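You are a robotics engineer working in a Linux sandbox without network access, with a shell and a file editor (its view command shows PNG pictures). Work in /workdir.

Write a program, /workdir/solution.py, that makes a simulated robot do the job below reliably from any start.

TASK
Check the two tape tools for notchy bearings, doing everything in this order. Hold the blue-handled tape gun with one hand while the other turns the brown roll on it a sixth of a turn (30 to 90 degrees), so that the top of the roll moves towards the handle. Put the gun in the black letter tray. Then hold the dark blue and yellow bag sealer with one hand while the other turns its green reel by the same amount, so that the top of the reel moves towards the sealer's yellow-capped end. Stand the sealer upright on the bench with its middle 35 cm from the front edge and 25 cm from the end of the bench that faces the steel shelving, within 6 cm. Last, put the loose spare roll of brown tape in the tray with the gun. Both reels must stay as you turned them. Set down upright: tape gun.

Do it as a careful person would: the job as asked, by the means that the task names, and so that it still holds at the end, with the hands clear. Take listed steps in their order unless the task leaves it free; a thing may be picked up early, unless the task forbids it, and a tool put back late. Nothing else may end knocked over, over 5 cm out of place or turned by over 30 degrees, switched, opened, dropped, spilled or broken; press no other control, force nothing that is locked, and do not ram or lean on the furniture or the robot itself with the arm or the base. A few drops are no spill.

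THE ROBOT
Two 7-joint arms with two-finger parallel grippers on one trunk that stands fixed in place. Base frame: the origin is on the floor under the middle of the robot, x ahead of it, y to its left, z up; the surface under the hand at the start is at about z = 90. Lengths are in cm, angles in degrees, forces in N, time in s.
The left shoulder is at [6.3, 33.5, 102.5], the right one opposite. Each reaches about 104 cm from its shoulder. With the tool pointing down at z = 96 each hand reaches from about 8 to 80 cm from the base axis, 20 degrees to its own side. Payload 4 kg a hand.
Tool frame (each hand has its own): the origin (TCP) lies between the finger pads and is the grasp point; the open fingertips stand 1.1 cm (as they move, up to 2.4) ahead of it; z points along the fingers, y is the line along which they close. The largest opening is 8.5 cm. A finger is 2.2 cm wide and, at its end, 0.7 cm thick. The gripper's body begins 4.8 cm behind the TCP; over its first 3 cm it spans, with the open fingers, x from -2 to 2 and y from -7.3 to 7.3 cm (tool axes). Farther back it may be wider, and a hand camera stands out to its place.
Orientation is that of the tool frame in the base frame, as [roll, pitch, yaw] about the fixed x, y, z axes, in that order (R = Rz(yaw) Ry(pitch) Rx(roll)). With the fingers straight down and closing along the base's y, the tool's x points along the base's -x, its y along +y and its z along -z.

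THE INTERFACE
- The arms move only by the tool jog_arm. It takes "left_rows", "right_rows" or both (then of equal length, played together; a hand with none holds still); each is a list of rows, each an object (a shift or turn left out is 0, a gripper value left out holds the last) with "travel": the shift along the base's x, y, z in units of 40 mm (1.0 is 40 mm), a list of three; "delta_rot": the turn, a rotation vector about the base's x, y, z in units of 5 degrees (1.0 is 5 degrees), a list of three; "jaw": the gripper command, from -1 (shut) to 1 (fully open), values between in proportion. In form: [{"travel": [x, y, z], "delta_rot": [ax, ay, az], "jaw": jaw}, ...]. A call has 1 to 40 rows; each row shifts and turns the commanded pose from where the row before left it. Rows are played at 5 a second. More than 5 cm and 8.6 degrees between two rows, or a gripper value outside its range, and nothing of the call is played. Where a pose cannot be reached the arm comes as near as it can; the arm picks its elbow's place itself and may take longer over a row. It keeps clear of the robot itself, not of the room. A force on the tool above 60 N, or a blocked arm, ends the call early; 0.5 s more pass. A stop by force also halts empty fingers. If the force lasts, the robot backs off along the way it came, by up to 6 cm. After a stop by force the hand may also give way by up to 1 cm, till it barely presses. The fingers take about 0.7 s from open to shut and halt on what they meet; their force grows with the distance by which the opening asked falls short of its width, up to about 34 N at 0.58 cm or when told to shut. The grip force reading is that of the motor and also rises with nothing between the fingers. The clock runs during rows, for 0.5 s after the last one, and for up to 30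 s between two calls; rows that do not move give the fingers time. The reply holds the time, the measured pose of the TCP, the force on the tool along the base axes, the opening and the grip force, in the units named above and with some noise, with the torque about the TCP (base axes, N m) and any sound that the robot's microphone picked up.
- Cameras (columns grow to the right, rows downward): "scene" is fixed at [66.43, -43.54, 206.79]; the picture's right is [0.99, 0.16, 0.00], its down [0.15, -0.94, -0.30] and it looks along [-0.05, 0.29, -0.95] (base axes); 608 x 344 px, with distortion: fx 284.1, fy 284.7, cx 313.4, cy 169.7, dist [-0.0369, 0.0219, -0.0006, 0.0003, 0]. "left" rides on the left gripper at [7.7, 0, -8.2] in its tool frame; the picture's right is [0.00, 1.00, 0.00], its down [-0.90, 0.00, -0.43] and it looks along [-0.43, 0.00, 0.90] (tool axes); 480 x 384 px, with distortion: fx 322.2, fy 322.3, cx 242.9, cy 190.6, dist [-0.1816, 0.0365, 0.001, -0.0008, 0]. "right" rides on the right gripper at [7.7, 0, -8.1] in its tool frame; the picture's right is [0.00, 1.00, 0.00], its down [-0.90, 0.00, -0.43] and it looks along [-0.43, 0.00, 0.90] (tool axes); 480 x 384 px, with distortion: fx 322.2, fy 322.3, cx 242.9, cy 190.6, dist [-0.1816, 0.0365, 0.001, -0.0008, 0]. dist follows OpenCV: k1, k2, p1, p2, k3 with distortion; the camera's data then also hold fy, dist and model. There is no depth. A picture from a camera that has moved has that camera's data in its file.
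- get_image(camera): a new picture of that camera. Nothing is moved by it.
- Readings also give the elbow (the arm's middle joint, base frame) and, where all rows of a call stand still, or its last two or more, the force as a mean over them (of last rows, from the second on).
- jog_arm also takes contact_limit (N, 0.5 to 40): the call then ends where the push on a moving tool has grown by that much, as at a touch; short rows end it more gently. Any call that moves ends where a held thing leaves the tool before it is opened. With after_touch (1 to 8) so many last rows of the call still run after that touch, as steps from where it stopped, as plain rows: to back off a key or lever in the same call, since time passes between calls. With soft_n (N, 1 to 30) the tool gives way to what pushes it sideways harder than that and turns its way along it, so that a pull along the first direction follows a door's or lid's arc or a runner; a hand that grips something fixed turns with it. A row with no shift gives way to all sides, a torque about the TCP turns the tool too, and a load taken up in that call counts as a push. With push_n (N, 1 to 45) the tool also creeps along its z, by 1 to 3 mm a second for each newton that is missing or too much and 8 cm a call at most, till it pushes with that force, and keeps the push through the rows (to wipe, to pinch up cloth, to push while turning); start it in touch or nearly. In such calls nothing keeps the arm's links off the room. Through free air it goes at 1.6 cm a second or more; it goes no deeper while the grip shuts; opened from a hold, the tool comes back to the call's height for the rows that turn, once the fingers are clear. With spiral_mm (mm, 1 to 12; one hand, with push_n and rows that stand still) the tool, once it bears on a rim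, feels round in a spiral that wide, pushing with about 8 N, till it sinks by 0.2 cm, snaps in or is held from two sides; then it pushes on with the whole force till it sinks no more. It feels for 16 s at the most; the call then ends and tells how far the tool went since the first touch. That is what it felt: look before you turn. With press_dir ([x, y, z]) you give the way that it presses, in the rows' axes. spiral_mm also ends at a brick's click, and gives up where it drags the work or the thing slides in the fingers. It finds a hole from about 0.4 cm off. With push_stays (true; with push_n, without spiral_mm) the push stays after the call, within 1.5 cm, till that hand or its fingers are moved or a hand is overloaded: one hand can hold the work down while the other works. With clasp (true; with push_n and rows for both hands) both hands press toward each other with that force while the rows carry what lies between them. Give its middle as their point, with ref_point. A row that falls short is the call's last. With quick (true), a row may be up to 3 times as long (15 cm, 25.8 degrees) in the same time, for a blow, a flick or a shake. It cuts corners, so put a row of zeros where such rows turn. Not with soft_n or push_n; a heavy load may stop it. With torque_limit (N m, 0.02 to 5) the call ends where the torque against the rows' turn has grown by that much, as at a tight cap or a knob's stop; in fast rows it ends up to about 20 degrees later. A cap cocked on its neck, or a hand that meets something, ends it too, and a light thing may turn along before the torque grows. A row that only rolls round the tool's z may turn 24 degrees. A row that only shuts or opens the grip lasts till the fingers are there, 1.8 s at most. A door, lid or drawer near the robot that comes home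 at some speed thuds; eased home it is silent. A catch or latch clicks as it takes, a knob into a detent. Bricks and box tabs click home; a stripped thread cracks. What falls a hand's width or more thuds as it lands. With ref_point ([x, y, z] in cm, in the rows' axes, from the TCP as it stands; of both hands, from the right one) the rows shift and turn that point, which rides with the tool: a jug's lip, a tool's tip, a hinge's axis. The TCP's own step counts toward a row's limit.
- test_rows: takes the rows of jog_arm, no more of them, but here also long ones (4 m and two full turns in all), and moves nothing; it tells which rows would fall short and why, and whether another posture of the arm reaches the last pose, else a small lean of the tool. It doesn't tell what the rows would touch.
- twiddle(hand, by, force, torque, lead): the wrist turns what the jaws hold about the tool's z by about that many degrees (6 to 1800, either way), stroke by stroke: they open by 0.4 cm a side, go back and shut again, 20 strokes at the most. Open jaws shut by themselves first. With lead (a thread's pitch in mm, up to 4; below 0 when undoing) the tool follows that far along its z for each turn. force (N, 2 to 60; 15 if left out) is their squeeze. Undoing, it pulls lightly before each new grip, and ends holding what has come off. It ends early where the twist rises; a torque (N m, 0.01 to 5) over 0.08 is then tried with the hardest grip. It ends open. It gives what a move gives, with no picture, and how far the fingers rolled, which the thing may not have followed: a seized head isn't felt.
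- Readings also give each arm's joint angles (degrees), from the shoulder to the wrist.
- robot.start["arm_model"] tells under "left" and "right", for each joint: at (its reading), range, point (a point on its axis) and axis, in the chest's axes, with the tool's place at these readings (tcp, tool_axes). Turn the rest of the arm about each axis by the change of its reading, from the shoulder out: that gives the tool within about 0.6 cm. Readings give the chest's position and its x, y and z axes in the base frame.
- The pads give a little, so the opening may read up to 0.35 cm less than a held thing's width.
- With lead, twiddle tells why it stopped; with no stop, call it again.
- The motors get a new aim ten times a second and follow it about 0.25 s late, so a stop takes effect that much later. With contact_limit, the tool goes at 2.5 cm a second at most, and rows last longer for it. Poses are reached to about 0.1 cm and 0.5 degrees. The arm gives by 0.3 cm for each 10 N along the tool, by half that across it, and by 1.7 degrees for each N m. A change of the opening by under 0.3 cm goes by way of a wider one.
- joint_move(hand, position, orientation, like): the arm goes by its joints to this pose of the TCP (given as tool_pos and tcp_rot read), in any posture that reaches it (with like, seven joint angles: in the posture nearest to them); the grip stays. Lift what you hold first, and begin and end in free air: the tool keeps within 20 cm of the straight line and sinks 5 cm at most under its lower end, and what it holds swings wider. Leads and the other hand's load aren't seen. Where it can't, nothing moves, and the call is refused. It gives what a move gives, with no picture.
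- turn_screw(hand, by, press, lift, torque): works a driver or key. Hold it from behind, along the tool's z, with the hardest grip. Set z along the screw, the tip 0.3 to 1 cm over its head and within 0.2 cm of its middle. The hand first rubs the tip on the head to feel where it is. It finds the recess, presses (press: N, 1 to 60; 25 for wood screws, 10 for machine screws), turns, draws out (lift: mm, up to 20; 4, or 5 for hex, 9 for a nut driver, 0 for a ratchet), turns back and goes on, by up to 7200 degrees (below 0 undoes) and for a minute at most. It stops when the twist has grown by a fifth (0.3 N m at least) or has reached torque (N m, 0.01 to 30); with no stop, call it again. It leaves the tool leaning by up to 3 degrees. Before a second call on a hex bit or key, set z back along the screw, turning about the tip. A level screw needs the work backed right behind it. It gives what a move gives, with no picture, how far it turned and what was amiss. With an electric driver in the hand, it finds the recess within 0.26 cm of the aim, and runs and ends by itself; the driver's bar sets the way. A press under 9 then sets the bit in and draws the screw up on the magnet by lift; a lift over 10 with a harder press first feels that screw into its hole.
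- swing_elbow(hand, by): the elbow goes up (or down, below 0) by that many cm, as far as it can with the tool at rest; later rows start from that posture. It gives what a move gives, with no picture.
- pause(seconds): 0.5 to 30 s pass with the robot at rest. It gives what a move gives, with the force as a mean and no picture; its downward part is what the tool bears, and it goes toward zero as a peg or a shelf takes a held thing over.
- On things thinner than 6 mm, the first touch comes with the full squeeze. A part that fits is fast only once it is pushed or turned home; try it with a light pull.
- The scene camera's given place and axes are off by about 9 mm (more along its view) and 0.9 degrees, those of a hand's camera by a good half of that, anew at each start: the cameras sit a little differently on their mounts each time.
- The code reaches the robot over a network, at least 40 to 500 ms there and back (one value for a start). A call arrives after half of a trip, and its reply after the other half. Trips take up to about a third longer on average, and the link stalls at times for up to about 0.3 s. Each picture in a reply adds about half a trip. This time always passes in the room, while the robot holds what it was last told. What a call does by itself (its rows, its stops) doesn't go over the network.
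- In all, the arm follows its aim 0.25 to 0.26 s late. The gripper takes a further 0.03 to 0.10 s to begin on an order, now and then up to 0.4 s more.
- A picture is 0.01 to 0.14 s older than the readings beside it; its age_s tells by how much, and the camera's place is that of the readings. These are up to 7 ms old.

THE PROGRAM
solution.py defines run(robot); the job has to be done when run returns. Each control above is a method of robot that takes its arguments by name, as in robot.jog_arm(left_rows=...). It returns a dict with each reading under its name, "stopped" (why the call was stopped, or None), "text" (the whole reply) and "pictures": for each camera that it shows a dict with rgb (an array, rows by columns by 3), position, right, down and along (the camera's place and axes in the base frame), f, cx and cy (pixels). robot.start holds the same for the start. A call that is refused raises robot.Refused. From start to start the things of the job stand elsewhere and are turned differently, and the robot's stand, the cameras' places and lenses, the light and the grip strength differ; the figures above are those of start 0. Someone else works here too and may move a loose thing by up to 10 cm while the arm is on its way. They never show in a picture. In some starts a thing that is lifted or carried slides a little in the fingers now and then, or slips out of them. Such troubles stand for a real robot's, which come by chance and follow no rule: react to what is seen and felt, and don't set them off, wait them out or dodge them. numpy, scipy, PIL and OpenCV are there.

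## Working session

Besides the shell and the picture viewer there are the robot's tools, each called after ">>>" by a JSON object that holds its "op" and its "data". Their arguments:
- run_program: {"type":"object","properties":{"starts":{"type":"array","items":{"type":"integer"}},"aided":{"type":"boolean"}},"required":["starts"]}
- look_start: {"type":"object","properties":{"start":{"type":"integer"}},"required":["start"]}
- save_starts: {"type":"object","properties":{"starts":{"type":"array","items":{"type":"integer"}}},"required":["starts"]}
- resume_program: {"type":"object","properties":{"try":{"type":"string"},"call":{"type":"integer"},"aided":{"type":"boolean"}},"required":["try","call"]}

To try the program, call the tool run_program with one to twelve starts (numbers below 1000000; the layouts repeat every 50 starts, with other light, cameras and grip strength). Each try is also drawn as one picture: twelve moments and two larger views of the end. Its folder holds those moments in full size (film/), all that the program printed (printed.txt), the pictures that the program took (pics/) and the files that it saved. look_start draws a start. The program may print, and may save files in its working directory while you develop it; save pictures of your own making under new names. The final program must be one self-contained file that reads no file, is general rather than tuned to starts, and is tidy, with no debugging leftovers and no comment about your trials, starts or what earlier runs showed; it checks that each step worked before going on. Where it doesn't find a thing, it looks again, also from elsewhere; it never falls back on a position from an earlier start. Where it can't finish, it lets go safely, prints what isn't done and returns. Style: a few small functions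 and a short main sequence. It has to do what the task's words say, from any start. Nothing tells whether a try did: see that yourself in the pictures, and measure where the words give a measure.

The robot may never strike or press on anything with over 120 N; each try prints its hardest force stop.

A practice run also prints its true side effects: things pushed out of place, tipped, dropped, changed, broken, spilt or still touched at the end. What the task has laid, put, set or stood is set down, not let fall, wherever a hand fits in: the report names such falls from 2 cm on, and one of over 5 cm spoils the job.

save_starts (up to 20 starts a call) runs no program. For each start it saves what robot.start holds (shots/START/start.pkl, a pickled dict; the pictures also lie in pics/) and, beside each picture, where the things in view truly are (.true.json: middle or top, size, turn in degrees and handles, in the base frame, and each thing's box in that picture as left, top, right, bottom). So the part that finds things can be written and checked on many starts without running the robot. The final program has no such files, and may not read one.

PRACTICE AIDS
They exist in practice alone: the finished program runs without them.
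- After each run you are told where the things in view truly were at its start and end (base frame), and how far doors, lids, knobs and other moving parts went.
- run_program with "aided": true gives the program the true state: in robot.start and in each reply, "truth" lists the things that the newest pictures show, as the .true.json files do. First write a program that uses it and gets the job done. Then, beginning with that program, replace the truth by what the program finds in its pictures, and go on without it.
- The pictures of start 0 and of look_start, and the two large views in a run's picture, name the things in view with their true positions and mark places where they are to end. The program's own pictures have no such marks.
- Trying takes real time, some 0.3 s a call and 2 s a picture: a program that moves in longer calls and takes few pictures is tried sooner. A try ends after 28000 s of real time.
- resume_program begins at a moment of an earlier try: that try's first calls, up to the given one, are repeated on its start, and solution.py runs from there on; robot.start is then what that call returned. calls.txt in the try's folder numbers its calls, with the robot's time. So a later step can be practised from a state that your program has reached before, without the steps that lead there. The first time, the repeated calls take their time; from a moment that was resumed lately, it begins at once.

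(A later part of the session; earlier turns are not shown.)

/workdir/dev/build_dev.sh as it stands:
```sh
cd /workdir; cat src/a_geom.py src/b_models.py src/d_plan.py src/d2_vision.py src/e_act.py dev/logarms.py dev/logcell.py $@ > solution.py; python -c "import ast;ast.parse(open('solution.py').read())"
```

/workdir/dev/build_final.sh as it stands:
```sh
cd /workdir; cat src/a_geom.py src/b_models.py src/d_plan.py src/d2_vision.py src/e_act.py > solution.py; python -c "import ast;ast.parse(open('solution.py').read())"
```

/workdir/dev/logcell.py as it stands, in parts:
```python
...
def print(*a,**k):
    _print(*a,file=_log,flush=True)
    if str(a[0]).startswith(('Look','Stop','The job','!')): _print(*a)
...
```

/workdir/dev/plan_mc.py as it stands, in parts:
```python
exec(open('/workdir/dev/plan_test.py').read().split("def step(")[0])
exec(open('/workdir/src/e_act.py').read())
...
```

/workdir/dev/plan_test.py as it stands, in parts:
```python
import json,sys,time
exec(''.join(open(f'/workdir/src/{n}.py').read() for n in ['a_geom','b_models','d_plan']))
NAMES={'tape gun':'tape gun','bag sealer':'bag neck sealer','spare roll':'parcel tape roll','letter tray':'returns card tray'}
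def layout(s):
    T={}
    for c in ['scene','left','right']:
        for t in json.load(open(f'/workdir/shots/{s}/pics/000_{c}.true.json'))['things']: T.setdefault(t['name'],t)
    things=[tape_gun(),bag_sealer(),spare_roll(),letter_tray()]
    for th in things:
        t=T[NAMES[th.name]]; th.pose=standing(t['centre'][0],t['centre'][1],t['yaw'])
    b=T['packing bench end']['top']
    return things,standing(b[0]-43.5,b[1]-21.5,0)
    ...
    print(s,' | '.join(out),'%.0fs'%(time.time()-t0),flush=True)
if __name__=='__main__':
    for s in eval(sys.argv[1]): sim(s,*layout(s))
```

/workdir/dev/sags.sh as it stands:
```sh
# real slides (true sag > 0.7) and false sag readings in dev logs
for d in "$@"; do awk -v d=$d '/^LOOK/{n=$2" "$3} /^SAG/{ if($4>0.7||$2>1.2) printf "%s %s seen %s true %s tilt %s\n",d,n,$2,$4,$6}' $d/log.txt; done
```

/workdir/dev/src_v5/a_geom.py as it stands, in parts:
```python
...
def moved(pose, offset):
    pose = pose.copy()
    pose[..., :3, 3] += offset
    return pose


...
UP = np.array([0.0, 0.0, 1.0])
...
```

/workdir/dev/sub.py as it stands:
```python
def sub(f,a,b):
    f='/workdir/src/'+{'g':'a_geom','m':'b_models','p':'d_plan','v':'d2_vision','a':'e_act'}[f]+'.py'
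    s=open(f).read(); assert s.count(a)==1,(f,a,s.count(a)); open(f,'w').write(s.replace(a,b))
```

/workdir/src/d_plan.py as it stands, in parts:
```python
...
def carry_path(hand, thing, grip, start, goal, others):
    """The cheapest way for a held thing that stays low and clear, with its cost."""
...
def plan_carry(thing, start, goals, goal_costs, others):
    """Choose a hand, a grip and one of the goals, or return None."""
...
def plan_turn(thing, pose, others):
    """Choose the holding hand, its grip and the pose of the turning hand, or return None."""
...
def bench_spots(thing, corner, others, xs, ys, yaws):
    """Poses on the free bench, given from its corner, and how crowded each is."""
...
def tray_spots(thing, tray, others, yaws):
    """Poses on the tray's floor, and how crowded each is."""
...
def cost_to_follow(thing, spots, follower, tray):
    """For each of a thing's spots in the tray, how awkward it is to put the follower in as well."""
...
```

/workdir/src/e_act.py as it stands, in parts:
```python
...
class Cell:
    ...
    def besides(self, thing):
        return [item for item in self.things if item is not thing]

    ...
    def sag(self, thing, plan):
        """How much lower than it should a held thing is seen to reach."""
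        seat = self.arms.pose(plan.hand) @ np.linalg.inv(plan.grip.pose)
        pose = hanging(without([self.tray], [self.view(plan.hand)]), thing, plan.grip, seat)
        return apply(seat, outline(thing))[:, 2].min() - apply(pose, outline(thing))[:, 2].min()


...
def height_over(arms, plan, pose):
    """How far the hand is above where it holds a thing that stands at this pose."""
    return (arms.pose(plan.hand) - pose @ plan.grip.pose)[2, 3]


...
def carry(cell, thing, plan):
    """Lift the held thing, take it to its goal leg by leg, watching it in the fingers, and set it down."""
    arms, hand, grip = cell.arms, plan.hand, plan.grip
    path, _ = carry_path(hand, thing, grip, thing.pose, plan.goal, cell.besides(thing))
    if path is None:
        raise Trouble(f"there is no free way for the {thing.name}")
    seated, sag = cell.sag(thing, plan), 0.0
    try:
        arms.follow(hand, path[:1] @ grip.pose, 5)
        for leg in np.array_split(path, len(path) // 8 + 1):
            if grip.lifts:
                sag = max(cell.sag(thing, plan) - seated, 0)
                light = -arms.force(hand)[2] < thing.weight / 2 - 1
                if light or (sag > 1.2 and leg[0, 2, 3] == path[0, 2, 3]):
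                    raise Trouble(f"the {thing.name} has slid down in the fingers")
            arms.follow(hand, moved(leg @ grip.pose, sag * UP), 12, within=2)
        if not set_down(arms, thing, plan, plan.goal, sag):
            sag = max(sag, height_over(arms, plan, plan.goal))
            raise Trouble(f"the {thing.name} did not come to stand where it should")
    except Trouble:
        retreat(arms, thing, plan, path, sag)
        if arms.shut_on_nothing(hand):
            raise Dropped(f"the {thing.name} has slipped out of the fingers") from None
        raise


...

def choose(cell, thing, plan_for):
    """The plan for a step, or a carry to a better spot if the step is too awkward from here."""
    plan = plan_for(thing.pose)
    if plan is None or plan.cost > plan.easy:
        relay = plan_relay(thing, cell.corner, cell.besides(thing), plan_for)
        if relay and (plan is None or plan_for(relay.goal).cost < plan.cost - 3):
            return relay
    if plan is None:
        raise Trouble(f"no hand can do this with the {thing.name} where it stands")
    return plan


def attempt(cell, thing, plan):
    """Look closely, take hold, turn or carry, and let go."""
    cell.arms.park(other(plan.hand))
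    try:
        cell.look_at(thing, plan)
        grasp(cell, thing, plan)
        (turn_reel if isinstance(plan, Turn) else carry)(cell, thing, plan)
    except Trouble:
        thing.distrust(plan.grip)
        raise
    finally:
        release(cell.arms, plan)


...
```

```bash
cd /workdir && python3 - <<'E'
exec(open('dev/sub.py').read())
sub('a','''sag = max(cell.sag(thing, plan) - seated, 0)''','''sag = np.clip(cell.sag(thing, plan) - seated, 0, 5)''')
sub('a','''            sag = max(sag, height_over(arms, plan, plan.goal))
''','''            path = moved(path, UP * np.clip(height_over(arms, plan, plan.goal) - sag, 0, 5))  # it may hang that low
''')
E
cat > /tmp/t_plan.py <<'E'
import sys,re
src=open('/workdir/dev/plan_test.py').read().split("if __name__")[0]
exec(src)
S='/workdir/'+sys.argv[1]
exec(''.join(open(f'{S}/{n}.py').read() for n in ['a_geom','b_models','d_plan']))
act=open(f'{S}/e_act.py').read()
exec(act[act.index('def choose'):act.index('def attempt')])
import types,glob,os
def do(cell,th,planner,kind):
    out=''
    for _ in range(3):
        pf=planner()
        try: p=choose(cell,th,pf)
        except Trouble: return out+'FAIL'
        q=pf(th.pose); final=q is not None and type(q)is type(p) and abs(q.cost-p.cost)<1e-9
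        if isinstance(p,Carry):
            path,_=carry_path(p.hand,th,p.grip,th.pose,p.goal,cell.besides(th)); th.pose=p.goal
            out+='%s%s%.0f^%.0f '%('' if final else 'relay-',p.hand[0],p.cost,path[:,2,3].max()-90)
        else: out+='%s%.0f'%(p.hand[0],p.cost)
        if final: return out
    return out+'LOOP'
for s in range(50):
    if not os.path.exists(f'/workdir/shots/{s}'): continue
    things,corner=layout(s); gun,sealer,roll,tray=things
    cell=types.SimpleNamespace(corner=corner,besides=lambda th:[t for t in things if t is not th]); O=cell.besides
    def intray(th,fo=None):
        def planner():
            sp,c=tray_spots(th,tray,[t for t in O(th) if t not in (tray,fo)],range(0,360,10 if fo else 30))
            if fo: c+=cost_to_follow(th,sp,fo,tray).clip(0,25)
            return lambda p:plan_carry(th,p,sp,c,O(th))
        return planner
    def onb():
        sp,c=bench_spots(sealer,corner,O(sealer),[35],[25],range(0,360,15)); return lambda p:plan_carry(sealer,p,sp,c,O(sealer))
    r=[do(cell,gun,lambda:(lambda p:plan_turn(gun,p,O(gun))),0),do(cell,gun,intray(gun,roll),1),do(cell,sealer,lambda:(lambda p:plan_turn(sealer,p,O(sealer))),0),do(cell,sealer,onb,1),do(cell,roll,intray(roll),1)]
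    print(s,' | '.join(r),flush=True)
E
(OMP_NUM_THREADS=1 python3 /tmp/t_plan.py dev/src_v5 > /tmp/plan_old.txt 2>&1 & OMP_NUM_THREADS=1 python3 /tmp/t_plan.py src > /tmp/plan_new.txt 2>&1; wait)
for f in old new; do echo $f: $(wc -l < /tmp/plan_$f.txt) layouts, FAIL $(grep -c 'FAIL\|LOOP' /tmp/plan_$f.txt), relays $(grep -o relay /tmp/plan_$f.txt | wc -l), high $(grep -o '\^18' /tmp/plan_$f.txt | wc -l), h9/10 $(grep -o '\^\(9\|10\)' /tmp/plan_$f.txt | wc -l); done; grep 'FAIL\|LOOP\|\^18' /tmp/plan_old.txt /tmp/plan_new.txt | head -20
```

```text
old: 50 layouts, FAIL 0, relays 42, high 0, h9/10 118
new: 50 layouts, FAIL 0, relays 42, high 0, h9/10 109
```

```bash
cd /workdir && sh dev/build_dev.sh
```

```text
(no output)
```

>>> {"op": "run_program", "data": {"starts": [112,118,98,106], "aided": true}}

```text
start 112: the program ran to its end; ended at 569 s after 342 calls; force stops 0; side effects: none; picture: runs/027_start112/film.png
truly, at the start (base frame, cm): tape gun middle [43.0, -19.0, 97.5], turned 26.0 degrees; tape gun reel middle [39.1, -11.6, 100.2], turned to 0.0 degrees (shut 0.0, open 360.0); card tray top [83.2, 4.5, 90.4], turned 173.0 degrees; bag neck sealer middle [58.7, 29.8, 97.7], turned -170.0 degrees; sealer tape reel middle [60.3, 20.8, 99.5], turned to -0.0 degrees (shut 0.0, open 360.0); packing bench end top [78.5, -33.5, 90.0], turned -90.0 degrees; parcel tape roll middle [47.5, 9.2, 92.4], turned 74.0 degrees; returns card tray middle [83.2, 4.5, 93.2], turned 173.0 degrees; tape gun roller middle [40.5, -13.6, 91.7], turned to -0.0 degrees (shut 0.0, open 360.0)
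truly, at the end (base frame, cm): tape gun middle [81.4, 7.4, 97.9], turned -37.0 degrees; tape gun reel middle [86.2, 14.2, 100.6], turned to 63.7 degrees (shut 0.0, open 360.0); card tray top [83.2, 4.5, 90.4], turned 173.0 degrees; bag neck sealer middle [70.3, -30.0, 97.7], turned -120.0 degrees; sealer tape reel middle [78.2, -34.5, 99.5], turned to 62.2 degrees (shut 0.0, open 360.0); parcel tape roll middle [86.4, -3.8, 92.8], turned 86.0 degrees; returns card tray middle [83.2, 4.5, 93.2], turned 173.0 degrees
truly, parts that move: tape gun reel turns from 0 (shut) to 360 (open) degrees: 0 at the start, -0.2 to 63.7 on the way, 63.7 at the end; sealer tape reel turns from 0 (shut) to 360 (open) degrees: -0 at the start, -0.8 to 64.5 on the way, 62.2 at the end; tape gun roller turns from 0 (shut) to 360 (open) degrees: -0 at the start, -2 to 33.6 on the way, 7.5 at the end; spray bottle trigger turns from 0 (shut) to 20 (open) degrees: -0 at the start, -0 to -0 on the way, -0 at the end; sealer tape arm turns from 0 (shut) to 20 (open) degrees: -0 at the start, -0 to -0 on the way, -0 at the end
Looking again, since the bag sealer has slid down in the fingers.
The job is done.

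start 118: the program ran to its end; ended at 478 s after 276 calls; force stops 0; side effects: none; picture: runs/027_start118/film.png
truly, at the start (base frame, cm): tape gun middle [43.7, -13.5, 97.5], turned 2.0 degrees; tape gun reel middle [43.0, -5.2, 100.2], turned to 0.0 degrees (shut 0.0, open 360.0); card tray top [77.2, 11.9, 90.4], turned 5.0 degrees; bag neck sealer middle [54.2, 39.0, 97.7], turned 171.0 degrees; sealer tape reel middle [52.8, 30.1, 99.5], turned to -0.0 degrees (shut 0.0, open 360.0); packing bench end top [78.5, -28.5, 90.0], turned -90.0 degrees; parcel tape roll middle [39.8, 18.2, 92.4], turned -176.0 degrees; returns card tray middle [77.2, 11.9, 93.2], turned 5.0 degrees; tape gun roller middle [43.5, -7.6, 91.7], turned to -0.0 degrees (shut 0.0, open 360.0); sealer tape arm middle [55.0, 44.1, 97.2], turned to -0.0 degrees (shut 0.0, open 20.0)
truly, at the end (base frame, cm): tape gun middle [73.5, 14.1, 97.9], turned -15.0 degrees; tape gun reel middle [75.4, 22.2, 100.6], turned to 59.9 degrees (shut 0.0, open 360.0); card tray top [77.2, 11.9, 90.4], turned 5.0 degrees; bag neck sealer middle [69.9, -24.6, 97.7], turned 45.0 degrees; sealer tape reel middle [63.5, -18.2, 99.5], turned to 60.5 degrees (shut 0.0, open 360.0); packing bench end top [78.5, -28.5, 90.0], turned -90.0 degrees; parcel tape roll middle [82.0, 6.1, 92.8], turned 136.0 degrees; returns card tray middle [77.2, 11.9, 93.2], turned 5.0 degrees
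truly, parts that move: tape gun reel turns from 0 (shut) to 360 (open) degrees: 0 at the start, -0.6 to 59.9 on the way, 59.9 at the end; sealer tape reel turns from 0 (shut) to 360 (open) degrees: -0 at the start, -0 to 64.7 on the way, 60.5 at the end; tape gun roller turns from 0 (shut) to 360 (open) degrees: -0 at the start, -0 to 0.2 on the way, 0.2 at the end; sealer tape arm turns from 0 (shut) to 20 (open) degrees: -0 at the start, -0 to -0 on the way, -0 at the end
The job is done.

start 98: the program ran to its end; ended at 548 s after 316 calls; force stops 0; side effects: none; picture: runs/027_start98/film.png
truly, at the start (base frame, cm): tape gun middle [64.0, -11.4, 97.5], turned -6.0 degrees; tape gun reel middle [64.6, -3.1, 100.2], turned to 0.0 degrees (shut 0.0, open 360.0); card tray top [87.0, 7.0, 90.4], turned -90.0 degrees; bag neck sealer middle [69.4, 32.1, 97.7], turned -115.0 degrees; sealer tape reel middle [77.6, 28.2, 99.5], turned to -0.0 degrees (shut 0.0, open 360.0); packing bench end top [83.5, -28.5, 90.0], turned -90.0 degrees; parcel tape roll middle [46.5, 6.9, 92.4], turned -16.0 degrees; returns card tray middle [87.0, 7.0, 93.2], turned -90.0 degrees; sealer tape arm middle [64.8, 34.3, 97.2], turned to -0.0 degrees (shut 0.0, open 20.0)
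truly, at the end (base frame, cm): tape gun middle [87.4, 3.3, 97.9], turned -71.0 degrees; tape gun reel middle [95.2, 6.3, 100.6], turned to 57.9 degrees (shut 0.0, open 360.0); card tray top [87.0, 7.0, 90.4], turned -90.0 degrees; bag neck sealer middle [75.3, -24.7, 97.7], turned -135.0 degrees; sealer tape reel middle [81.7, -31.1, 99.5], turned to 64.0 degrees (shut 0.0, open 360.0); packing bench end top [83.5, -28.5, 90.0], turned -90.0 degrees; parcel tape roll middle [79.3, 10.6, 92.8], turned -45.0 degrees; returns card tray middle [87.0, 7.0, 93.2], turned -90.0 degrees
truly, parts that move: tape gun reel turns from 0 (shut) to 360 (open) degrees: 0 at the start, -0.2 to 57.9 on the way, 57.9 at the end; sealer tape reel turns from 0 (shut) to 360 (open) degrees: -0 at the start, -0.6 to 65.4 on the way, 64 at the end; sealer tape arm turns from 0 (shut) to 20 (open) degrees: -0 at the start, -0 to -0 on the way, -0 at the end; tape gun roller turns from 0 (shut) to 360 (open) degrees: -0 at the start, -0 to 4.4 on the way, 4.4 at the end
Looking again, since the bag sealer has slid down in the fingers.
Looking again, since the left hand did not arrive: out of reach.
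The job is done.

start 106: the program ran to its end; ended at 560 s after 357 calls; force stops 0; side effects: none; picture: runs/027_start106/film.png
truly, at the start (base frame, cm): tape gun middle [62.9, -24.8, 97.5], turned 42.0 degrees; tape gun reel middle [57.1, -18.9, 100.2], turned to 0.0 degrees (shut 0.0, open 360.0); card tray top [92.0, -3.0, 90.4], turned -90.0 degrees; bag neck sealer middle [50.2, 22.0, 97.7], turned 172.0 degrees; sealer tape reel middle [48.8, 13.0, 99.5], turned to -0.0 degrees (shut 0.0, open 360.0); packing bench end top [88.5, -38.5, 90.0], turned -90.0 degrees; parcel tape roll middle [60.0, 2.4, 92.4], turned -98.0 degrees; returns card tray middle [92.0, -3.0, 93.2], turned -90.0 degrees
truly, at the end (base frame, cm): tape gun middle [92.3, -7.7, 97.9], turned -81.0 degrees; tape gun reel middle [100.5, -6.1, 100.6], turned to 68.8 degrees (shut 0.0, open 360.0); card tray top [92.0, -3.0, 90.4], turned -90.0 degrees; bag neck sealer middle [80.2, -35.3, 97.7], turned 120.0 degrees; sealer tape reel middle [72.3, -39.9, 99.5], turned to 59.1 degrees (shut 0.0, open 360.0); packing bench end top [88.5, -38.5, 90.0], turned -90.0 degrees; parcel tape roll middle [86.7, 0.7, 92.8], turned -65.0 degrees; returns card tray middle [92.0, -3.0, 93.2], turned -90.0 degrees
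truly, parts that move: tape gun reel turns from 0 (shut) to 360 (open) degrees: 0 at the start, -0.1 to 68.8 on the way, 68.8 at the end; sealer tape reel turns from 0 (shut) to 360 (open) degrees: -0 at the start, -0.5 to 59.2 on the way, 59.1 at the end; sealer tape arm turns from 0 (shut) to 20 (open) degrees: -0 at the start, -0 to -0 on the way, -0 at the end; tape gun roller turns from 0 (shut) to 360 (open) degrees: -0 at the start, -0 to 28.3 on the way, 2.1 at the end
Looking again, since the bag sealer has been moved.
The job is done.
```

```bash
cd /workdir && sh dev/build_final.sh && cp solution.py dev/final_v6.py; ls runs | tail -4; sh dev/sags.sh $(ls -d runs/* | tail -4)
```

```text
027_start106
027_start112
027_start118
027_start98
runs/027_start106 spare roll seen 0.5 true 0.8 tilt 5
runs/027_start106 spare roll seen 0.5 true 0.8 tilt 6
runs/027_start106 spare roll seen 0.4 true 0.8 tilt 5
runs/027_start112 bag sealer seen 1.3 true 0.3 tilt 1
runs/027_start112 bag sealer seen 1.9 true 0.1 tilt 0
runs/027_start112 bag sealer seen 1.7 true 0.1 tilt 0
runs/027_start112 spare roll seen 0.5 true 0.8 tilt 7
runs/027_start112 spare roll seen 0.5 true 0.8 tilt 6
runs/027_start112 spare roll seen 0.5 true 0.8 tilt 7
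runs/027_start118 bag sealer seen 0.1 true 1.0 tilt 3
runs/027_start118 spare roll seen 0.6 true 0.8 tilt 5
runs/027_start98 bag sealer seen 1.7 true 0.1 tilt 0
runs/027_start98 bag sealer seen 1.3 true 0.2 tilt 0
runs/027_start98 bag sealer seen 1.3 true 0.1 tilt 1
```

```bash
cd /workdir && cmp solution.py dev/final_v6.py && awk 'length>120' solution.py | wc -l && grep -c 'open(\|truth\|pickle' solution.py; diff dev/final_v5.py solution.py | grep -c '^[<>]'; ls runs | sed 's/.*start//' | sort -n | uniq | tr '\n' ' '
```

```text
0
0
45
0 1 3 13 20 42 52 54 55 56 57 58 59 60 61 62 63 64 65 66 67 68 69 70 71 72 73 74 75 76 77 78 79 80 81 82 83 84 85 86 87 88 89 90 91 92 93 94 95 96 97 98 99 100 101 102 103 104 105 106 107 108 109 110 111 112 113 114 115 116 117 118 119 120 121 122 147 164 167 169 170 171 172 
```

>>> {"op": "run_program", "data": {"starts": [123,124,125,126,127,128,129,130,131,132,137,162], "aided": false}}

```text
start 123: the program ran to its end; ended at 494 s after 311 calls; force stops 0; side effects: none; picture: runs/028_start123/film.png
truly, at the start (base frame, cm): tape gun middle [60.3, -13.3, 97.5], turned 0.0 degrees; tape gun reel middle [60.0, -5.0, 100.2], turned to 0.0 degrees (shut 0.0, open 360.0); card tray top [87.0, 7.0, 90.4], turned -90.0 degrees; bag neck sealer middle [64.1, 35.8, 97.7], turned -117.0 degrees; sealer tape reel middle [72.2, 31.7, 99.5], turned to -0.0 degrees (shut 0.0, open 360.0); packing bench end top [83.5, -28.5, 90.0], turned -90.0 degrees; parcel tape roll middle [55.4, 8.4, 92.4], turned -147.0 degrees; returns card tray middle [87.0, 7.0, 93.2], turned -90.0 degrees; tape gun roller middle [60.3, -7.4, 91.7], turned to -0.0 degrees (shut 0.0, open 360.0)
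truly, at the end (base frame, cm): tape gun middle [87.4, 3.1, 97.9], turned -70.0 degrees; tape gun reel middle [95.1, 6.2, 100.6], turned to 57.5 degrees (shut 0.0, open 360.0); card tray top [87.0, 7.0, 90.4], turned -90.0 degrees; bag neck sealer middle [75.3, -24.5, 97.7], turned 149.0 degrees; sealer tape reel middle [70.6, -32.4, 99.5], turned to 56.2 degrees (shut 0.0, open 360.0); packing bench end top [83.5, -28.5, 90.0], turned -90.0 degrees; parcel tape roll middle [79.3, 10.5, 92.8], turned -130.0 degrees; returns card tray middle [87.0, 7.0, 93.2], turned -90.0 degrees
truly, parts that move: tape gun reel turns from 0 (shut) to 360 (open) degrees: 0 at the start, -0.2 to 57.5 on the way, 57.5 at the end; sealer tape reel turns from 0 (shut) to 360 (open) degrees: -0 at the start, -2.9 to 58.3 on the way, 56.2 at the end; tape gun roller turns from 0 (shut) to 360 (open) degrees: -0 at the start, -0 to 3.6 on the way, 3.6 at the end; sealer tape arm turns from 0 (shut) to 20 (open) degrees: -0 at the start, -0 to -0 on the way, -0 at the end
The reel of the tape gun turned with a drag of 3.8 to 6.3 N at its rim.
The reel of the bag sealer turned with a drag of 0.8 to 2.4 N at its rim.
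The job is done.

start 124: the program ran to its end; ended at 479 s after 296 calls; force stops 0; side effects: none; picture: runs/028_start124/film.png
truly, at the start (base frame, cm): tape gun middle [54.7, -22.0, 97.5], turned 12.0 degrees; tape gun reel middle [52.7, -14.0, 100.2], turned to 0.0 degrees (shut 0.0, open 360.0); card tray top [81.4, -3.3, 90.4], turned -7.0 degrees; bag neck sealer middle [70.9, 26.7, 97.7], turned 105.0 degrees; sealer tape reel middle [62.1, 24.4, 99.5], turned to -0.0 degrees (shut 0.0, open 360.0); packing bench end top [83.5, -38.5, 90.0], turned -90.0 degrees; parcel tape roll middle [46.5, 0.8, 92.4], turned 136.0 degrees; returns card tray middle [81.4, -3.3, 93.2], turned -7.0 degrees; tape gun roller middle [53.5, -16.2, 91.7], turned to -0.0 degrees (shut 0.0, open 360.0)
truly, at the end (base frame, cm): tape gun middle [77.0, -0.7, 97.9], turned -17.0 degrees; tape gun reel middle [79.2, 7.4, 100.6], turned to 62.3 degrees (shut 0.0, open 360.0); card tray top [81.4, -3.3, 90.4], turned -7.0 degrees; bag neck sealer middle [75.1, -34.7, 97.7], turned 120.0 degrees; sealer tape reel middle [67.2, -39.3, 99.5], turned to 60.3 degrees (shut 0.0, open 360.0); packing bench end top [83.5, -38.5, 90.0], turned -90.0 degrees; parcel tape roll middle [84.6, -9.9, 92.8], turned 137.0 degrees; returns card tray middle [81.4, -3.3, 93.2], turned -7.0 degrees
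truly, parts that move: tape gun reel turns from 0 (shut) to 360 (open) degrees: 0 at the start, -0.5 to 62.3 on the way, 62.3 at the end; sealer tape reel turns from 0 (shut) to 360 (open) degrees: -0 at the start, -0.9 to 63.5 on the way, 60.3 at the end; tape gun roller turns from 0 (shut) to 360 (open) degrees: -0 at the start, -1 to 34.4 on the way, 7.1 at the end; sealer tape arm turns from 0 (shut) to 20 (open) degrees: -0 at the start, -0 to -0 on the way, -0 at the end
The reel of the tape gun turned with a drag of 1.8 to 6.2 N at its rim.
The reel of the bag sealer turned with a drag of 0.3 to 1.9 N at its rim.
The job is done.

start 125: the program ran to its end; ended at 598 s after 302 calls; force stops 0; side effects: none; picture: runs/028_start125/film.png
truly, at the start (base frame, cm): tape gun middle [57.8, -12.0, 97.5], turned -20.0 degrees; tape gun reel middle [60.4, -4.1, 100.2], turned to 0.0 degrees (shut 0.0, open 360.0); card tray top [79.4, 3.7, 90.4], turned 179.0 degrees; bag neck sealer middle [50.7, 19.5, 97.7], turned -107.0 degrees; sealer tape reel middle [59.4, 16.8, 99.5], turned to -0.0 degrees (shut 0.0, open 360.0); packing bench end top [78.5, -33.5, 90.0], turned -90.0 degrees; parcel tape roll middle [42.3, -11.0, 92.4], turned 2.0 degrees; returns card tray middle [79.4, 3.7, 93.2], turned 179.0 degrees; sealer tape arm middle [45.9, 21.0, 97.2], turned to -0.0 degrees (shut 0.0, open 20.0)
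truly, at the end (base frame, cm): tape gun middle [75.4, 6.3, 97.9], turned -21.0 degrees; tape gun reel middle [78.1, 14.2, 100.6], turned to 53.1 degrees (shut 0.0, open 360.0); card tray top [79.4, 3.7, 90.4], turned 179.0 degrees; bag neck sealer middle [70.1, -29.5, 97.7], turned 135.0 degrees; sealer tape reel middle [63.7, -35.9, 99.5], turned to 62.0 degrees (shut 0.0, open 360.0); packing bench end top [78.5, -33.5, 90.0], turned -90.0 degrees; parcel tape roll middle [82.6, -2.4, 92.8], turned 35.0 degrees; returns card tray middle [79.4, 3.7, 93.2], turned 179.0 degrees
truly, parts that move: tape gun reel turns from 0 (shut) to 360 (open) degrees: 0 at the start, -0.3 to 53.1 on the way, 53.1 at the end; sealer tape reel turns from 0 (shut) to 360 (open) degrees: -0 at the start, -2.6 to 62.6 on the way, 62 at the end; sealer tape arm turns from 0 (shut) to 20 (open) degrees: -0 at the start, -0 to -0 on the way, -0 at the end; tape gun roller turns from 0 (shut) to 360 (open) degrees: -0 at the start, -0 to 1.1 on the way, 1.1 at the end
The reel of the tape gun turned with a drag of 1.7 to 4.7 N at its rim.
Looking again, since the bag sealer has slid down in the fingers.
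The reel of the bag sealer turned with a drag of 0.6 to 1.3 N at its rim.
The job is done.

start 126: the program ran to its end; ended at 519 s after 338 calls; force stops 0; side effects: none; picture: runs/028_start126/film.png
truly, at the start (base frame, cm): tape gun middle [46.7, -19.5, 97.5], turned -15.0 degrees; tape gun reel middle [48.6, -11.4, 100.2], turned to 0.0 degrees (shut 0.0, open 360.0); card tray top [87.0, 2.0, 90.4], turned -90.0 degrees; bag neck sealer middle [63.2, 31.1, 97.7], turned -135.0 degrees; sealer tape reel middle [69.6, 24.6, 99.5], turned to -0.0 degrees (shut 0.0, open 360.0); packing bench end top [83.5, -33.5, 90.0], turned -90.0 degrees; parcel tape roll middle [46.5, 6.2, 92.4], turned -45.0 degrees; returns card tray middle [87.0, 2.0, 93.2], turned -90.0 degrees; sealer tape arm middle [59.7, 34.7, 97.2], turned to -0.0 degrees (shut 0.0, open 20.0)
truly, at the end (base frame, cm): tape gun middle [87.3, -1.4, 97.9], turned -71.0 degrees; tape gun reel middle [95.1, 1.6, 100.6], turned to 61.3 degrees (shut 0.0, open 360.0); card tray top [87.0, 2.0, 90.4], turned -90.0 degrees; bag neck sealer middle [75.4, -30.2, 97.7], turned 135.0 degrees; sealer tape reel middle [68.9, -36.7, 99.5], turned to 60.4 degrees (shut 0.0, open 360.0); packing bench end top [83.5, -33.5, 90.0], turned -90.0 degrees; parcel tape roll middle [79.3, 5.8, 92.8], turned -86.0 degrees; returns card tray middle [87.0, 2.0, 93.2], turned -90.0 degrees
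truly, parts that move: tape gun reel turns from 0 (shut) to 360 (open) degrees: 0 at the start, -1 to 61.3 on the way, 61.3 at the end; sealer tape reel turns from 0 (shut) to 360 (open) degrees: -0 at the start, -0.8 to 62.7 on the way, 60.4 at the end; sealer tape arm turns from 0 (shut) to 20 (open) degrees: -0 at the start, -0 to -0 on the way, -0 at the end; tape gun roller turns from 0 (shut) to 360 (open) degrees: -0 at the start, -0 to 3.9 on the way, 3.9 at the end; spray bottle trigger turns from 0 (shut) to 20 (open) degrees: -0 at the start, -0 to -0 on the way, -0 at the end
The reel of the tape gun turned with a drag of 1.6 to 6.6 N at its rim.
The reel of the bag sealer turned with a drag of 0.2 to 1.9 N at its rim.
Looking again, since the spare roll has been moved.
The job is done.

start 127: the program ran to its end; ended at 503 s after 327 calls; force stops 0; side effects: none; picture: runs/028_start127/film.png
truly, at the start (base frame, cm): tape gun middle [57.4, -31.9, 97.5], turned -48.0 degrees; tape gun reel middle [63.3, -26.0, 100.2], turned to 0.0 degrees (shut 0.0, open 360.0); card tray top [84.0, 1.8, 90.4], turned 7.0 degrees; bag neck sealer middle [56.6, 16.5, 97.7], turned 136.0 degrees; sealer tape reel middle [50.3, 9.9, 99.5], turned to -0.0 degrees (shut 0.0, open 360.0); packing bench end top [83.5, -38.5, 90.0], turned -90.0 degrees; parcel tape roll middle [51.9, -8.4, 92.4], turned -70.0 degrees; returns card tray middle [84.0, 1.8, 93.2], turned 7.0 degrees
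truly, at the end (base frame, cm): tape gun middle [79.3, -1.0, 97.9], turned -164.0 degrees; tape gun reel middle [81.9, -8.9, 100.6], turned to 60.2 degrees (shut 0.0, open 360.0); bag neck sealer middle [75.2, -34.7, 97.7], turned 135.0 degrees; sealer tape reel middle [68.7, -41.2, 99.5], turned to 59.8 degrees (shut 0.0, open 360.0); packing bench end top [83.5, -38.5, 90.0], turned -90.0 degrees; parcel tape roll middle [86.4, 12.2, 92.8], turned -62.0 degrees; returns card tray middle [84.0, 1.8, 93.2], turned 7.0 degrees
truly, parts that move: tape gun reel turns from 0 (shut) to 360 (open) degrees: 0 at the start, -0.5 to 60.2 on the way, 60.2 at the end; sealer tape reel turns from 0 (shut) to 360 (open) degrees: -0 at the start, -0 to 61.5 on the way, 59.8 at the end; sealer tape arm turns from 0 (shut) to 20 (open) degrees: -0 at the start, -0 to -0 on the way, -0 at the end; tape gun roller turns from 0 (shut) to 360 (open) degrees: -4.4 at the start, -7.9 to 8 on the way, -5.6 at the end
The reel of the tape gun turned with a drag of 2.3 to 5.1 N at its rim.
Looking again, since the bag sealer has been moved.
The reel of the bag sealer turned with a drag of 0.5 to 1.3 N at its rim.
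The job is done.

start 128: the program ran to its end; ended at 564 s after 312 calls; force stops 0; side effects: none; picture: runs/028_start128/film.png
truly, at the start (base frame, cm): tape gun middle [84.0, -31.0, 97.5], turned -64.0 degrees; tape gun reel middle [91.3, -27.2, 100.2], turned to 0.0 degrees (shut 0.0, open 360.0); card tray top [87.0, 2.0, 90.4], turned -90.0 degrees; bag neck sealer middle [63.4, 7.7, 97.7], turned 174.0 degrees; sealer tape reel middle [62.5, -1.3, 99.5], turned to -0.0 degrees (shut 0.0, open 360.0); packing bench end top [83.5, -33.5, 90.0], turned -90.0 degrees; parcel tape roll middle [45.2, -17.5, 92.4], turned 110.0 degrees; returns card tray middle [87.0, 2.0, 93.2], turned -90.0 degrees; sealer tape arm middle [63.9, 12.8, 97.2], turned to -0.0 degrees (shut 0.0, open 20.0)
truly, at the end (base frame, cm): tape gun middle [86.8, 5.3, 97.9], turned -111.0 degrees; tape gun reel middle [94.7, 2.7, 100.6], turned to 59.8 degrees (shut 0.0, open 360.0); card tray top [87.0, 2.0, 90.4], turned -90.0 degrees; bag neck sealer middle [75.2, -30.3, 97.7], turned 135.0 degrees; sealer tape reel middle [68.7, -36.7, 99.5], turned to 62.0 degrees (shut 0.0, open 360.0); packing bench end top [83.5, -33.5, 90.0], turned -90.0 degrees; parcel tape roll middle [79.4, -2.1, 92.8], turned 173.0 degrees; returns card tray middle [87.0, 2.0, 93.2], turned -90.0 degrees
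truly, parts that move: tape gun reel turns from 0 (shut) to 360 (open) degrees: 0 at the start, -0.3 to 59.8 on the way, 59.8 at the end; sealer tape reel turns from 0 (shut) to 360 (open) degrees: -0 at the start, -1.5 to 63.6 on the way, 62 at the end; sealer tape arm turns from 0 (shut) to 20 (open) degrees: -0 at the start, -0 to -0 on the way, -0 at the end; tape gun roller turns from 0 (shut) to 360 (open) degrees: -0 at the start, -7.4 to 20.9 on the way, -7.4 at the end
The reel of the tape gun turned with a drag of 3.4 to 9.2 N at its rim.
The reel of the bag sealer turned with a drag of 0.4 to 1.9 N at its rim.
The job is done.

start 129: the program ran to its end; ended at 538 s after 327 calls; force stops 0; side effects: none; picture: runs/028_start129/film.png
truly, at the start (base frame, cm): tape gun middle [57.5, -25.5, 97.5], turned -43.0 degrees; tape gun reel middle [62.9, -19.2, 100.2], turned to 0.0 degrees (shut 0.0, open 360.0); card tray top [87.0, -3.0, 90.4], turned -90.0 degrees; bag neck sealer middle [60.0, 26.5, 97.7], turned -120.0 degrees; sealer tape reel middle [67.9, 22.0, 99.5], turned to -0.0 degrees (shut 0.0, open 360.0); packing bench end top [83.5, -38.5, 90.0], turned -90.0 degrees; parcel tape roll middle [53.8, -2.2, 92.4], turned 93.0 degrees; returns card tray middle [87.0, -3.0, 93.2], turned -90.0 degrees; tape gun roller middle [61.6, -21.2, 91.7], turned to -0.0 degrees (shut 0.0, open 360.0); sealer tape arm middle [55.6, 29.0, 97.2], turned to -0.0 degrees (shut 0.0, open 20.0)
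truly, at the end (base frame, cm): tape gun middle [87.5, -7.0, 97.9], turned -71.0 degrees; tape gun reel middle [95.2, -3.9, 100.6], turned to 67.2 degrees (shut 0.0, open 360.0); card tray top [87.0, -3.0, 90.4], turned -90.0 degrees; bag neck sealer middle [75.2, -35.9, 97.7], turned -60.0 degrees; sealer tape reel middle [83.1, -31.4, 99.5], turned to 60.4 degrees (shut 0.0, open 360.0); packing bench end top [83.5, -38.5, 90.0], turned -90.0 degrees; parcel tape roll middle [79.6, 0.7, 92.8], turned 87.0 degrees; returns card tray middle [87.0, -3.0, 93.2], turned -90.0 degrees
truly, parts that move: tape gun reel turns from 0 (shut) to 360 (open) degrees: 0 at the start, -0.2 to 67.2 on the way, 67.2 at the end; sealer tape reel turns from 0 (shut) to 360 (open) degrees: -0 at the start, -0.7 to 60.4 on the way, 60.4 at the end; tape gun roller turns from 0 (shut) to 360 (open) degrees: -0 at the start, -0 to -0 on the way, -0 at the end; sealer tape arm turns from 0 (shut) to 20 (open) degrees: -0 at the start, -0 to -0 on the way, -0 at the end
The reel of the tape gun turned with a drag of 1.9 to 7.2 N at its rim.
Looking again, since the bag sealer has been moved.
The reel of the bag sealer turned with a drag of 0.3 to 1.3 N at its rim.
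The job is done.

start 130: the program ran to its end; ended at 522 s after 341 calls; force stops 0; side effects: none; picture: runs/028_start130/film.png
truly, at the start (base frame, cm): tape gun middle [56.0, -18.9, 97.5], turned 33.0 degrees; tape gun reel middle [51.2, -12.1, 100.2], turned to 0.0 degrees (shut 0.0, open 360.0); card tray top [87.0, 2.0, 90.4], turned -90.0 degrees; bag neck sealer middle [48.3, 27.9, 97.7], turned -143.0 degrees; sealer tape reel middle [53.8, 20.7, 99.5], turned to -0.0 degrees (shut 0.0, open 360.0); packing bench end top [83.5, -33.5, 90.0], turned -90.0 degrees; parcel tape roll middle [61.0, 3.2, 92.4], turned -30.0 degrees; returns card tray middle [87.0, 2.0, 93.2], turned -90.0 degrees; sealer tape arm middle [45.2, 32.0, 97.2], turned to -0.0 degrees (shut 0.0, open 20.0); tape gun roller middle [52.8, -13.9, 91.7], turned to -0.0 degrees (shut 0.0, open 360.0)
truly, at the end (base frame, cm): tape gun middle [89.3, 4.5, 97.9], turned -121.0 degrees; tape gun reel middle [96.6, 0.5, 100.6], turned to 67.7 degrees (shut 0.0, open 360.0); card tray top [87.0, 2.0, 90.4], turned -90.0 degrees; bag neck sealer middle [74.9, -29.8, 97.7], turned 150.0 degrees; sealer tape reel middle [70.3, -37.7, 99.5], turned to 62.7 degrees (shut 0.0, open 360.0); parcel tape roll middle [78.9, -1.4, 92.8], turned -30.0 degrees; returns card tray middle [87.0, 2.0, 93.2], turned -90.0 degrees
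truly, parts that move: tape gun reel turns from 0 (shut) to 360 (open) degrees: 0 at the start, -0.1 to 67.7 on the way, 67.7 at the end; sealer tape reel turns from 0 (shut) to 360 (open) degrees: -0 at the start, -0 to 63 on the way, 62.7 at the end; sealer tape arm turns from 0 (shut) to 20 (open) degrees: -0 at the start, -0 to -0 on the way, -0 at the end; tape gun roller turns from 0 (shut) to 360 (open) degrees: -0 at the start, -7.9 to 37.3 on the way, -7.4 at the end; spray bottle trigger turns from 0 (shut) to 20 (open) degrees: -0 at the start, -0 to -0 on the way, -0 at the end
The reel of the tape gun turned with a drag of 1.6 to 6.8 N at its rim.
The reel of the bag sealer turned with a drag of 1.3 to 3.1 N at its rim.
The job is done.

start 131: the program ran to its end; ended at 419 s after 274 calls; force stops 0; side effects: none; picture: runs/028_start131/film.png
truly, at the start (base frame, cm): tape gun middle [54.5, -31.0, 97.5], turned -40.0 degrees; tape gun reel middle [59.6, -24.4, 100.2], turned to 0.0 degrees (shut 0.0, open 360.0); card tray top [81.1, -4.7, 90.4], turned 0.0 degrees; bag neck sealer middle [60.0, 18.6, 97.7], turned -180.0 degrees; sealer tape reel middle [60.0, 9.5, 99.5], turned to -0.0 degrees (shut 0.0, open 360.0); packing bench end top [83.5, -38.5, 90.0], turned -90.0 degrees; parcel tape roll middle [47.1, -2.1, 92.4], turned -142.0 degrees; returns card tray middle [81.1, -4.7, 93.2], turned 0.0 degrees; tape gun roller middle [58.3, -26.5, 91.7], turned to -0.0 degrees (shut 0.0, open 360.0)
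truly, at the end (base frame, cm): tape gun middle [79.9, -2.7, 97.9], turned -40.0 degrees; tape gun reel middle [85.1, 3.8, 100.6], turned to 63.8 degrees (shut 0.0, open 360.0); bag neck sealer middle [74.7, -35.4, 97.7], turned 105.0 degrees; sealer tape reel middle [65.9, -37.6, 99.5], turned to 62.1 degrees (shut 0.0, open 360.0); packing bench end top [83.5, -38.5, 90.0], turned -90.0 degrees; parcel tape roll middle [83.3, -13.1, 92.8], turned -135.0 degrees; returns card tray middle [81.1, -4.7, 93.2], turned 0.0 degrees
truly, parts that move: tape gun reel turns from 0 (shut) to 360 (open) degrees: 0 at the start, -0.3 to 63.8 on the way, 63.8 at the end; sealer tape reel turns from 0 (shut) to 360 (open) degrees: -0 at the start, -0.2 to 63.1 on the way, 62.1 at the end; tape gun roller turns from 0 (shut) to 360 (open) degrees: -0 at the start, -0.4 to 23.4 on the way, 7.1 at the end; sealer tape arm turns from 0 (shut) to 20 (open) degrees: -0 at the start, -0 to -0 on the way, -0 at the end
The reel of the tape gun turned with a drag of 2.4 to 6.4 N at its rim.
The reel of the bag sealer turned with a drag of 0.0 to 1.8 N at its rim.
The job is done.

start 132: the program ran to its end; ended at 464 s after 270 calls; force stops 0; side effects: none; picture: runs/028_start132/film.png
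truly, at the start (base frame, cm): tape gun middle [60.7, -30.5, 97.5], turned -33.0 degrees; tape gun reel middle [64.9, -23.4, 100.2], turned to 0.0 degrees (shut 0.0, open 360.0); card tray top [82.0, -3.0, 90.4], turned -90.0 degrees; bag neck sealer middle [51.4, 15.8, 97.7], turned 127.0 degrees; sealer tape reel middle [44.1, 10.3, 99.5], turned to -0.0 degrees (shut 0.0, open 360.0); packing bench end top [78.5, -38.5, 90.0], turned -90.0 degrees; parcel tape roll middle [44.0, -4.6, 92.4], turned 127.0 degrees; returns card tray middle [82.0, -3.0, 93.2], turned -90.0 degrees; tape gun roller middle [63.9, -25.6, 91.7], turned to -0.0 degrees (shut 0.0, open 360.0)
truly, at the end (base frame, cm): tape gun middle [84.4, -4.2, 97.9], turned -51.0 degrees; tape gun reel middle [90.6, 1.3, 100.6], turned to 66.7 degrees (shut 0.0, open 360.0); bag neck sealer middle [70.3, -34.8, 97.7], turned 120.0 degrees; sealer tape reel middle [62.4, -39.3, 99.5], turned to 59.0 degrees (shut 0.0, open 360.0); packing bench end top [78.5, -38.5, 90.0], turned -90.0 degrees; parcel tape roll middle [74.4, 0.6, 92.8], turned 124.0 degrees; returns card tray middle [82.0, -3.0, 93.2], turned -90.0 degrees
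truly, parts that move: tape gun reel turns from 0 (shut) to 360 (open) degrees: 0 at the start, -0.8 to 66.7 on the way, 66.7 at the end; sealer tape reel turns from 0 (shut) to 360 (open) degrees: -0 at the start, -0.8 to 61.1 on the way, 59 at the end; tape gun roller turns from 0 (shut) to 360 (open) degrees: -0 at the start, -0 to 5.6 on the way, 5.6 at the end; sealer tape arm turns from 0 (shut) to 20 (open) degrees: -0 at the start, -0 to -0 on the way, -0 at the end
The reel of the tape gun turned with a drag of 1.9 to 5.3 N at its rim.
The reel of the bag sealer turned with a drag of 1.1 to 3.0 N at its rim.
The job is done.

start 137: the program ran to its end; ended at 544 s after 312 calls; force stops 0; side effects: none; picture: runs/028_start137/film.png
truly, at the start (base frame, cm): tape gun middle [75.5, -27.3, 97.5], turned 51.0 degrees; tape gun reel middle [68.8, -22.4, 100.2], turned to 0.0 degrees (shut 0.0, open 360.0); card tray top [84.9, 11.8, 90.4], turned 176.0 degrees; bag neck sealer middle [63.0, 5.0, 97.7], turned -175.0 degrees; sealer tape reel middle [63.8, -4.0, 99.5], turned to -0.0 degrees (shut 0.0, open 360.0); packing bench end top [88.5, -38.5, 90.0], turned -90.0 degrees; parcel tape roll middle [49.6, -15.0, 92.4], turned 175.0 degrees; returns card tray middle [84.9, 11.8, 93.2], turned 176.0 degrees; sealer tape arm middle [62.6, 10.1, 97.2], turned to -0.0 degrees (shut 0.0, open 20.0)
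truly, at the end (base frame, cm): tape gun middle [85.7, 5.8, 97.9], turned -60.0 degrees; tape gun reel middle [92.7, 10.3, 100.6], turned to 65.4 degrees (shut 0.0, open 360.0); card tray top [84.9, 12.0, 90.4], turned 176.0 degrees; bag neck sealer middle [80.0, -34.9, 97.7], turned 120.0 degrees; sealer tape reel middle [72.1, -39.5, 99.5], turned to 61.1 degrees (shut 0.0, open 360.0); packing bench end top [88.5, -38.5, 90.0], turned -90.0 degrees; parcel tape roll middle [83.0, 20.2, 92.8], turned 174.0 degrees; returns card tray middle [84.9, 12.0, 93.2], turned 176.0 degrees
truly, parts that move: tape gun reel turns from 0 (shut) to 360 (open) degrees: 0 at the start, 0 to 65.4 on the way, 65.4 at the end; sealer tape reel turns from 0 (shut) to 360 (open) degrees: -0 at the start, -0.6 to 61.3 on the way, 61.1 at the end; sealer tape arm turns from 0 (shut) to 20 (open) degrees: -0 at the start, -0 to -0 on the way, -0 at the end; tape gun roller turns from 0 (shut) to 360 (open) degrees: -0 at the start, -210.1 to 22.9 on the way, -209.2 at the end; spray bottle trigger turns from 0 (shut) to 20 (open) degrees: -0 at the start, -0 to -0 on the way, -0 at the end
The reel of the tape gun turned with a drag of 1.9 to 6.0 N at its rim.
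The reel of the bag sealer turned with a drag of 0.3 to 2.7 N at its rim.
The job is done.

start 162: the program ran to its end; ended at 674 s after 385 calls; force stops 0; side effects: none; picture: runs/028_start162/film.png
truly, at the start (base frame, cm): tape gun middle [43.0, -19.0, 97.5], turned 26.0 degrees; tape gun reel middle [39.1, -11.6, 100.2], turned to 0.0 degrees (shut 0.0, open 360.0); card tray top [83.2, 4.5, 90.4], turned 173.0 degrees; bag neck sealer middle [58.7, 29.8, 97.7], turned -170.0 degrees; sealer tape reel middle [60.3, 20.8, 99.5], turned to -0.0 degrees (shut 0.0, open 360.0); packing bench end top [78.5, -33.5, 90.0], turned -90.0 degrees; parcel tape roll middle [47.5, 9.2, 92.4], turned 74.0 degrees; returns card tray middle [83.2, 4.5, 93.2], turned 173.0 degrees; tape gun roller middle [40.5, -13.6, 91.7], turned to -0.0 degrees (shut 0.0, open 360.0); sealer tape arm middle [57.8, 34.8, 97.2], turned to -0.0 degrees (shut 0.0, open 20.0)
truly, at the end (base frame, cm): tape gun middle [81.0, 6.8, 97.9], turned -37.0 degrees; tape gun reel middle [85.8, 13.6, 100.6], turned to 62.1 degrees (shut 0.0, open 360.0); card tray top [83.2, 4.5, 90.4], turned 173.0 degrees; bag neck sealer middle [69.8, -30.1, 97.7], turned 150.0 degrees; sealer tape reel middle [65.3, -38.0, 99.5], turned to 59.6 degrees (shut 0.0, open 360.0); packing bench end top [78.5, -33.5, 90.0], turned -90.0 degrees; parcel tape roll middle [83.5, -4.0, 92.8], turned 41.0 degrees; returns card tray middle [83.2, 4.5, 93.2], turned 173.0 degrees
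truly, parts that move: tape gun reel turns from 0 (shut) to 360 (open) degrees: 0 at the start, -0.2 to 62.1 on the way, 62.1 at the end; sealer tape reel turns from 0 (shut) to 360 (open) degrees: -0 at the start, -0.7 to 62.8 on the way, 59.6 at the end; tape gun roller turns from 0 (shut) to 360 (open) degrees: -0 at the start, -0 to 35.1 on the way, 6.7 at the end; sealer tape arm turns from 0 (shut) to 20 (open) degrees: -0 at the start, -0 to -0 on the way, -0 at the end
The reel of the tape gun turned with a drag of 1.2 to 6.4 N at its rim.
The reel of the bag sealer turned with a drag of 0.5 to 2.5 N at its rim.
Looking again, since the bag sealer has been moved.
Looking again, since the bag sealer has slid down in the fingers.
Looking again, since the spare roll has slid down in the fingers.
The job is done.
```

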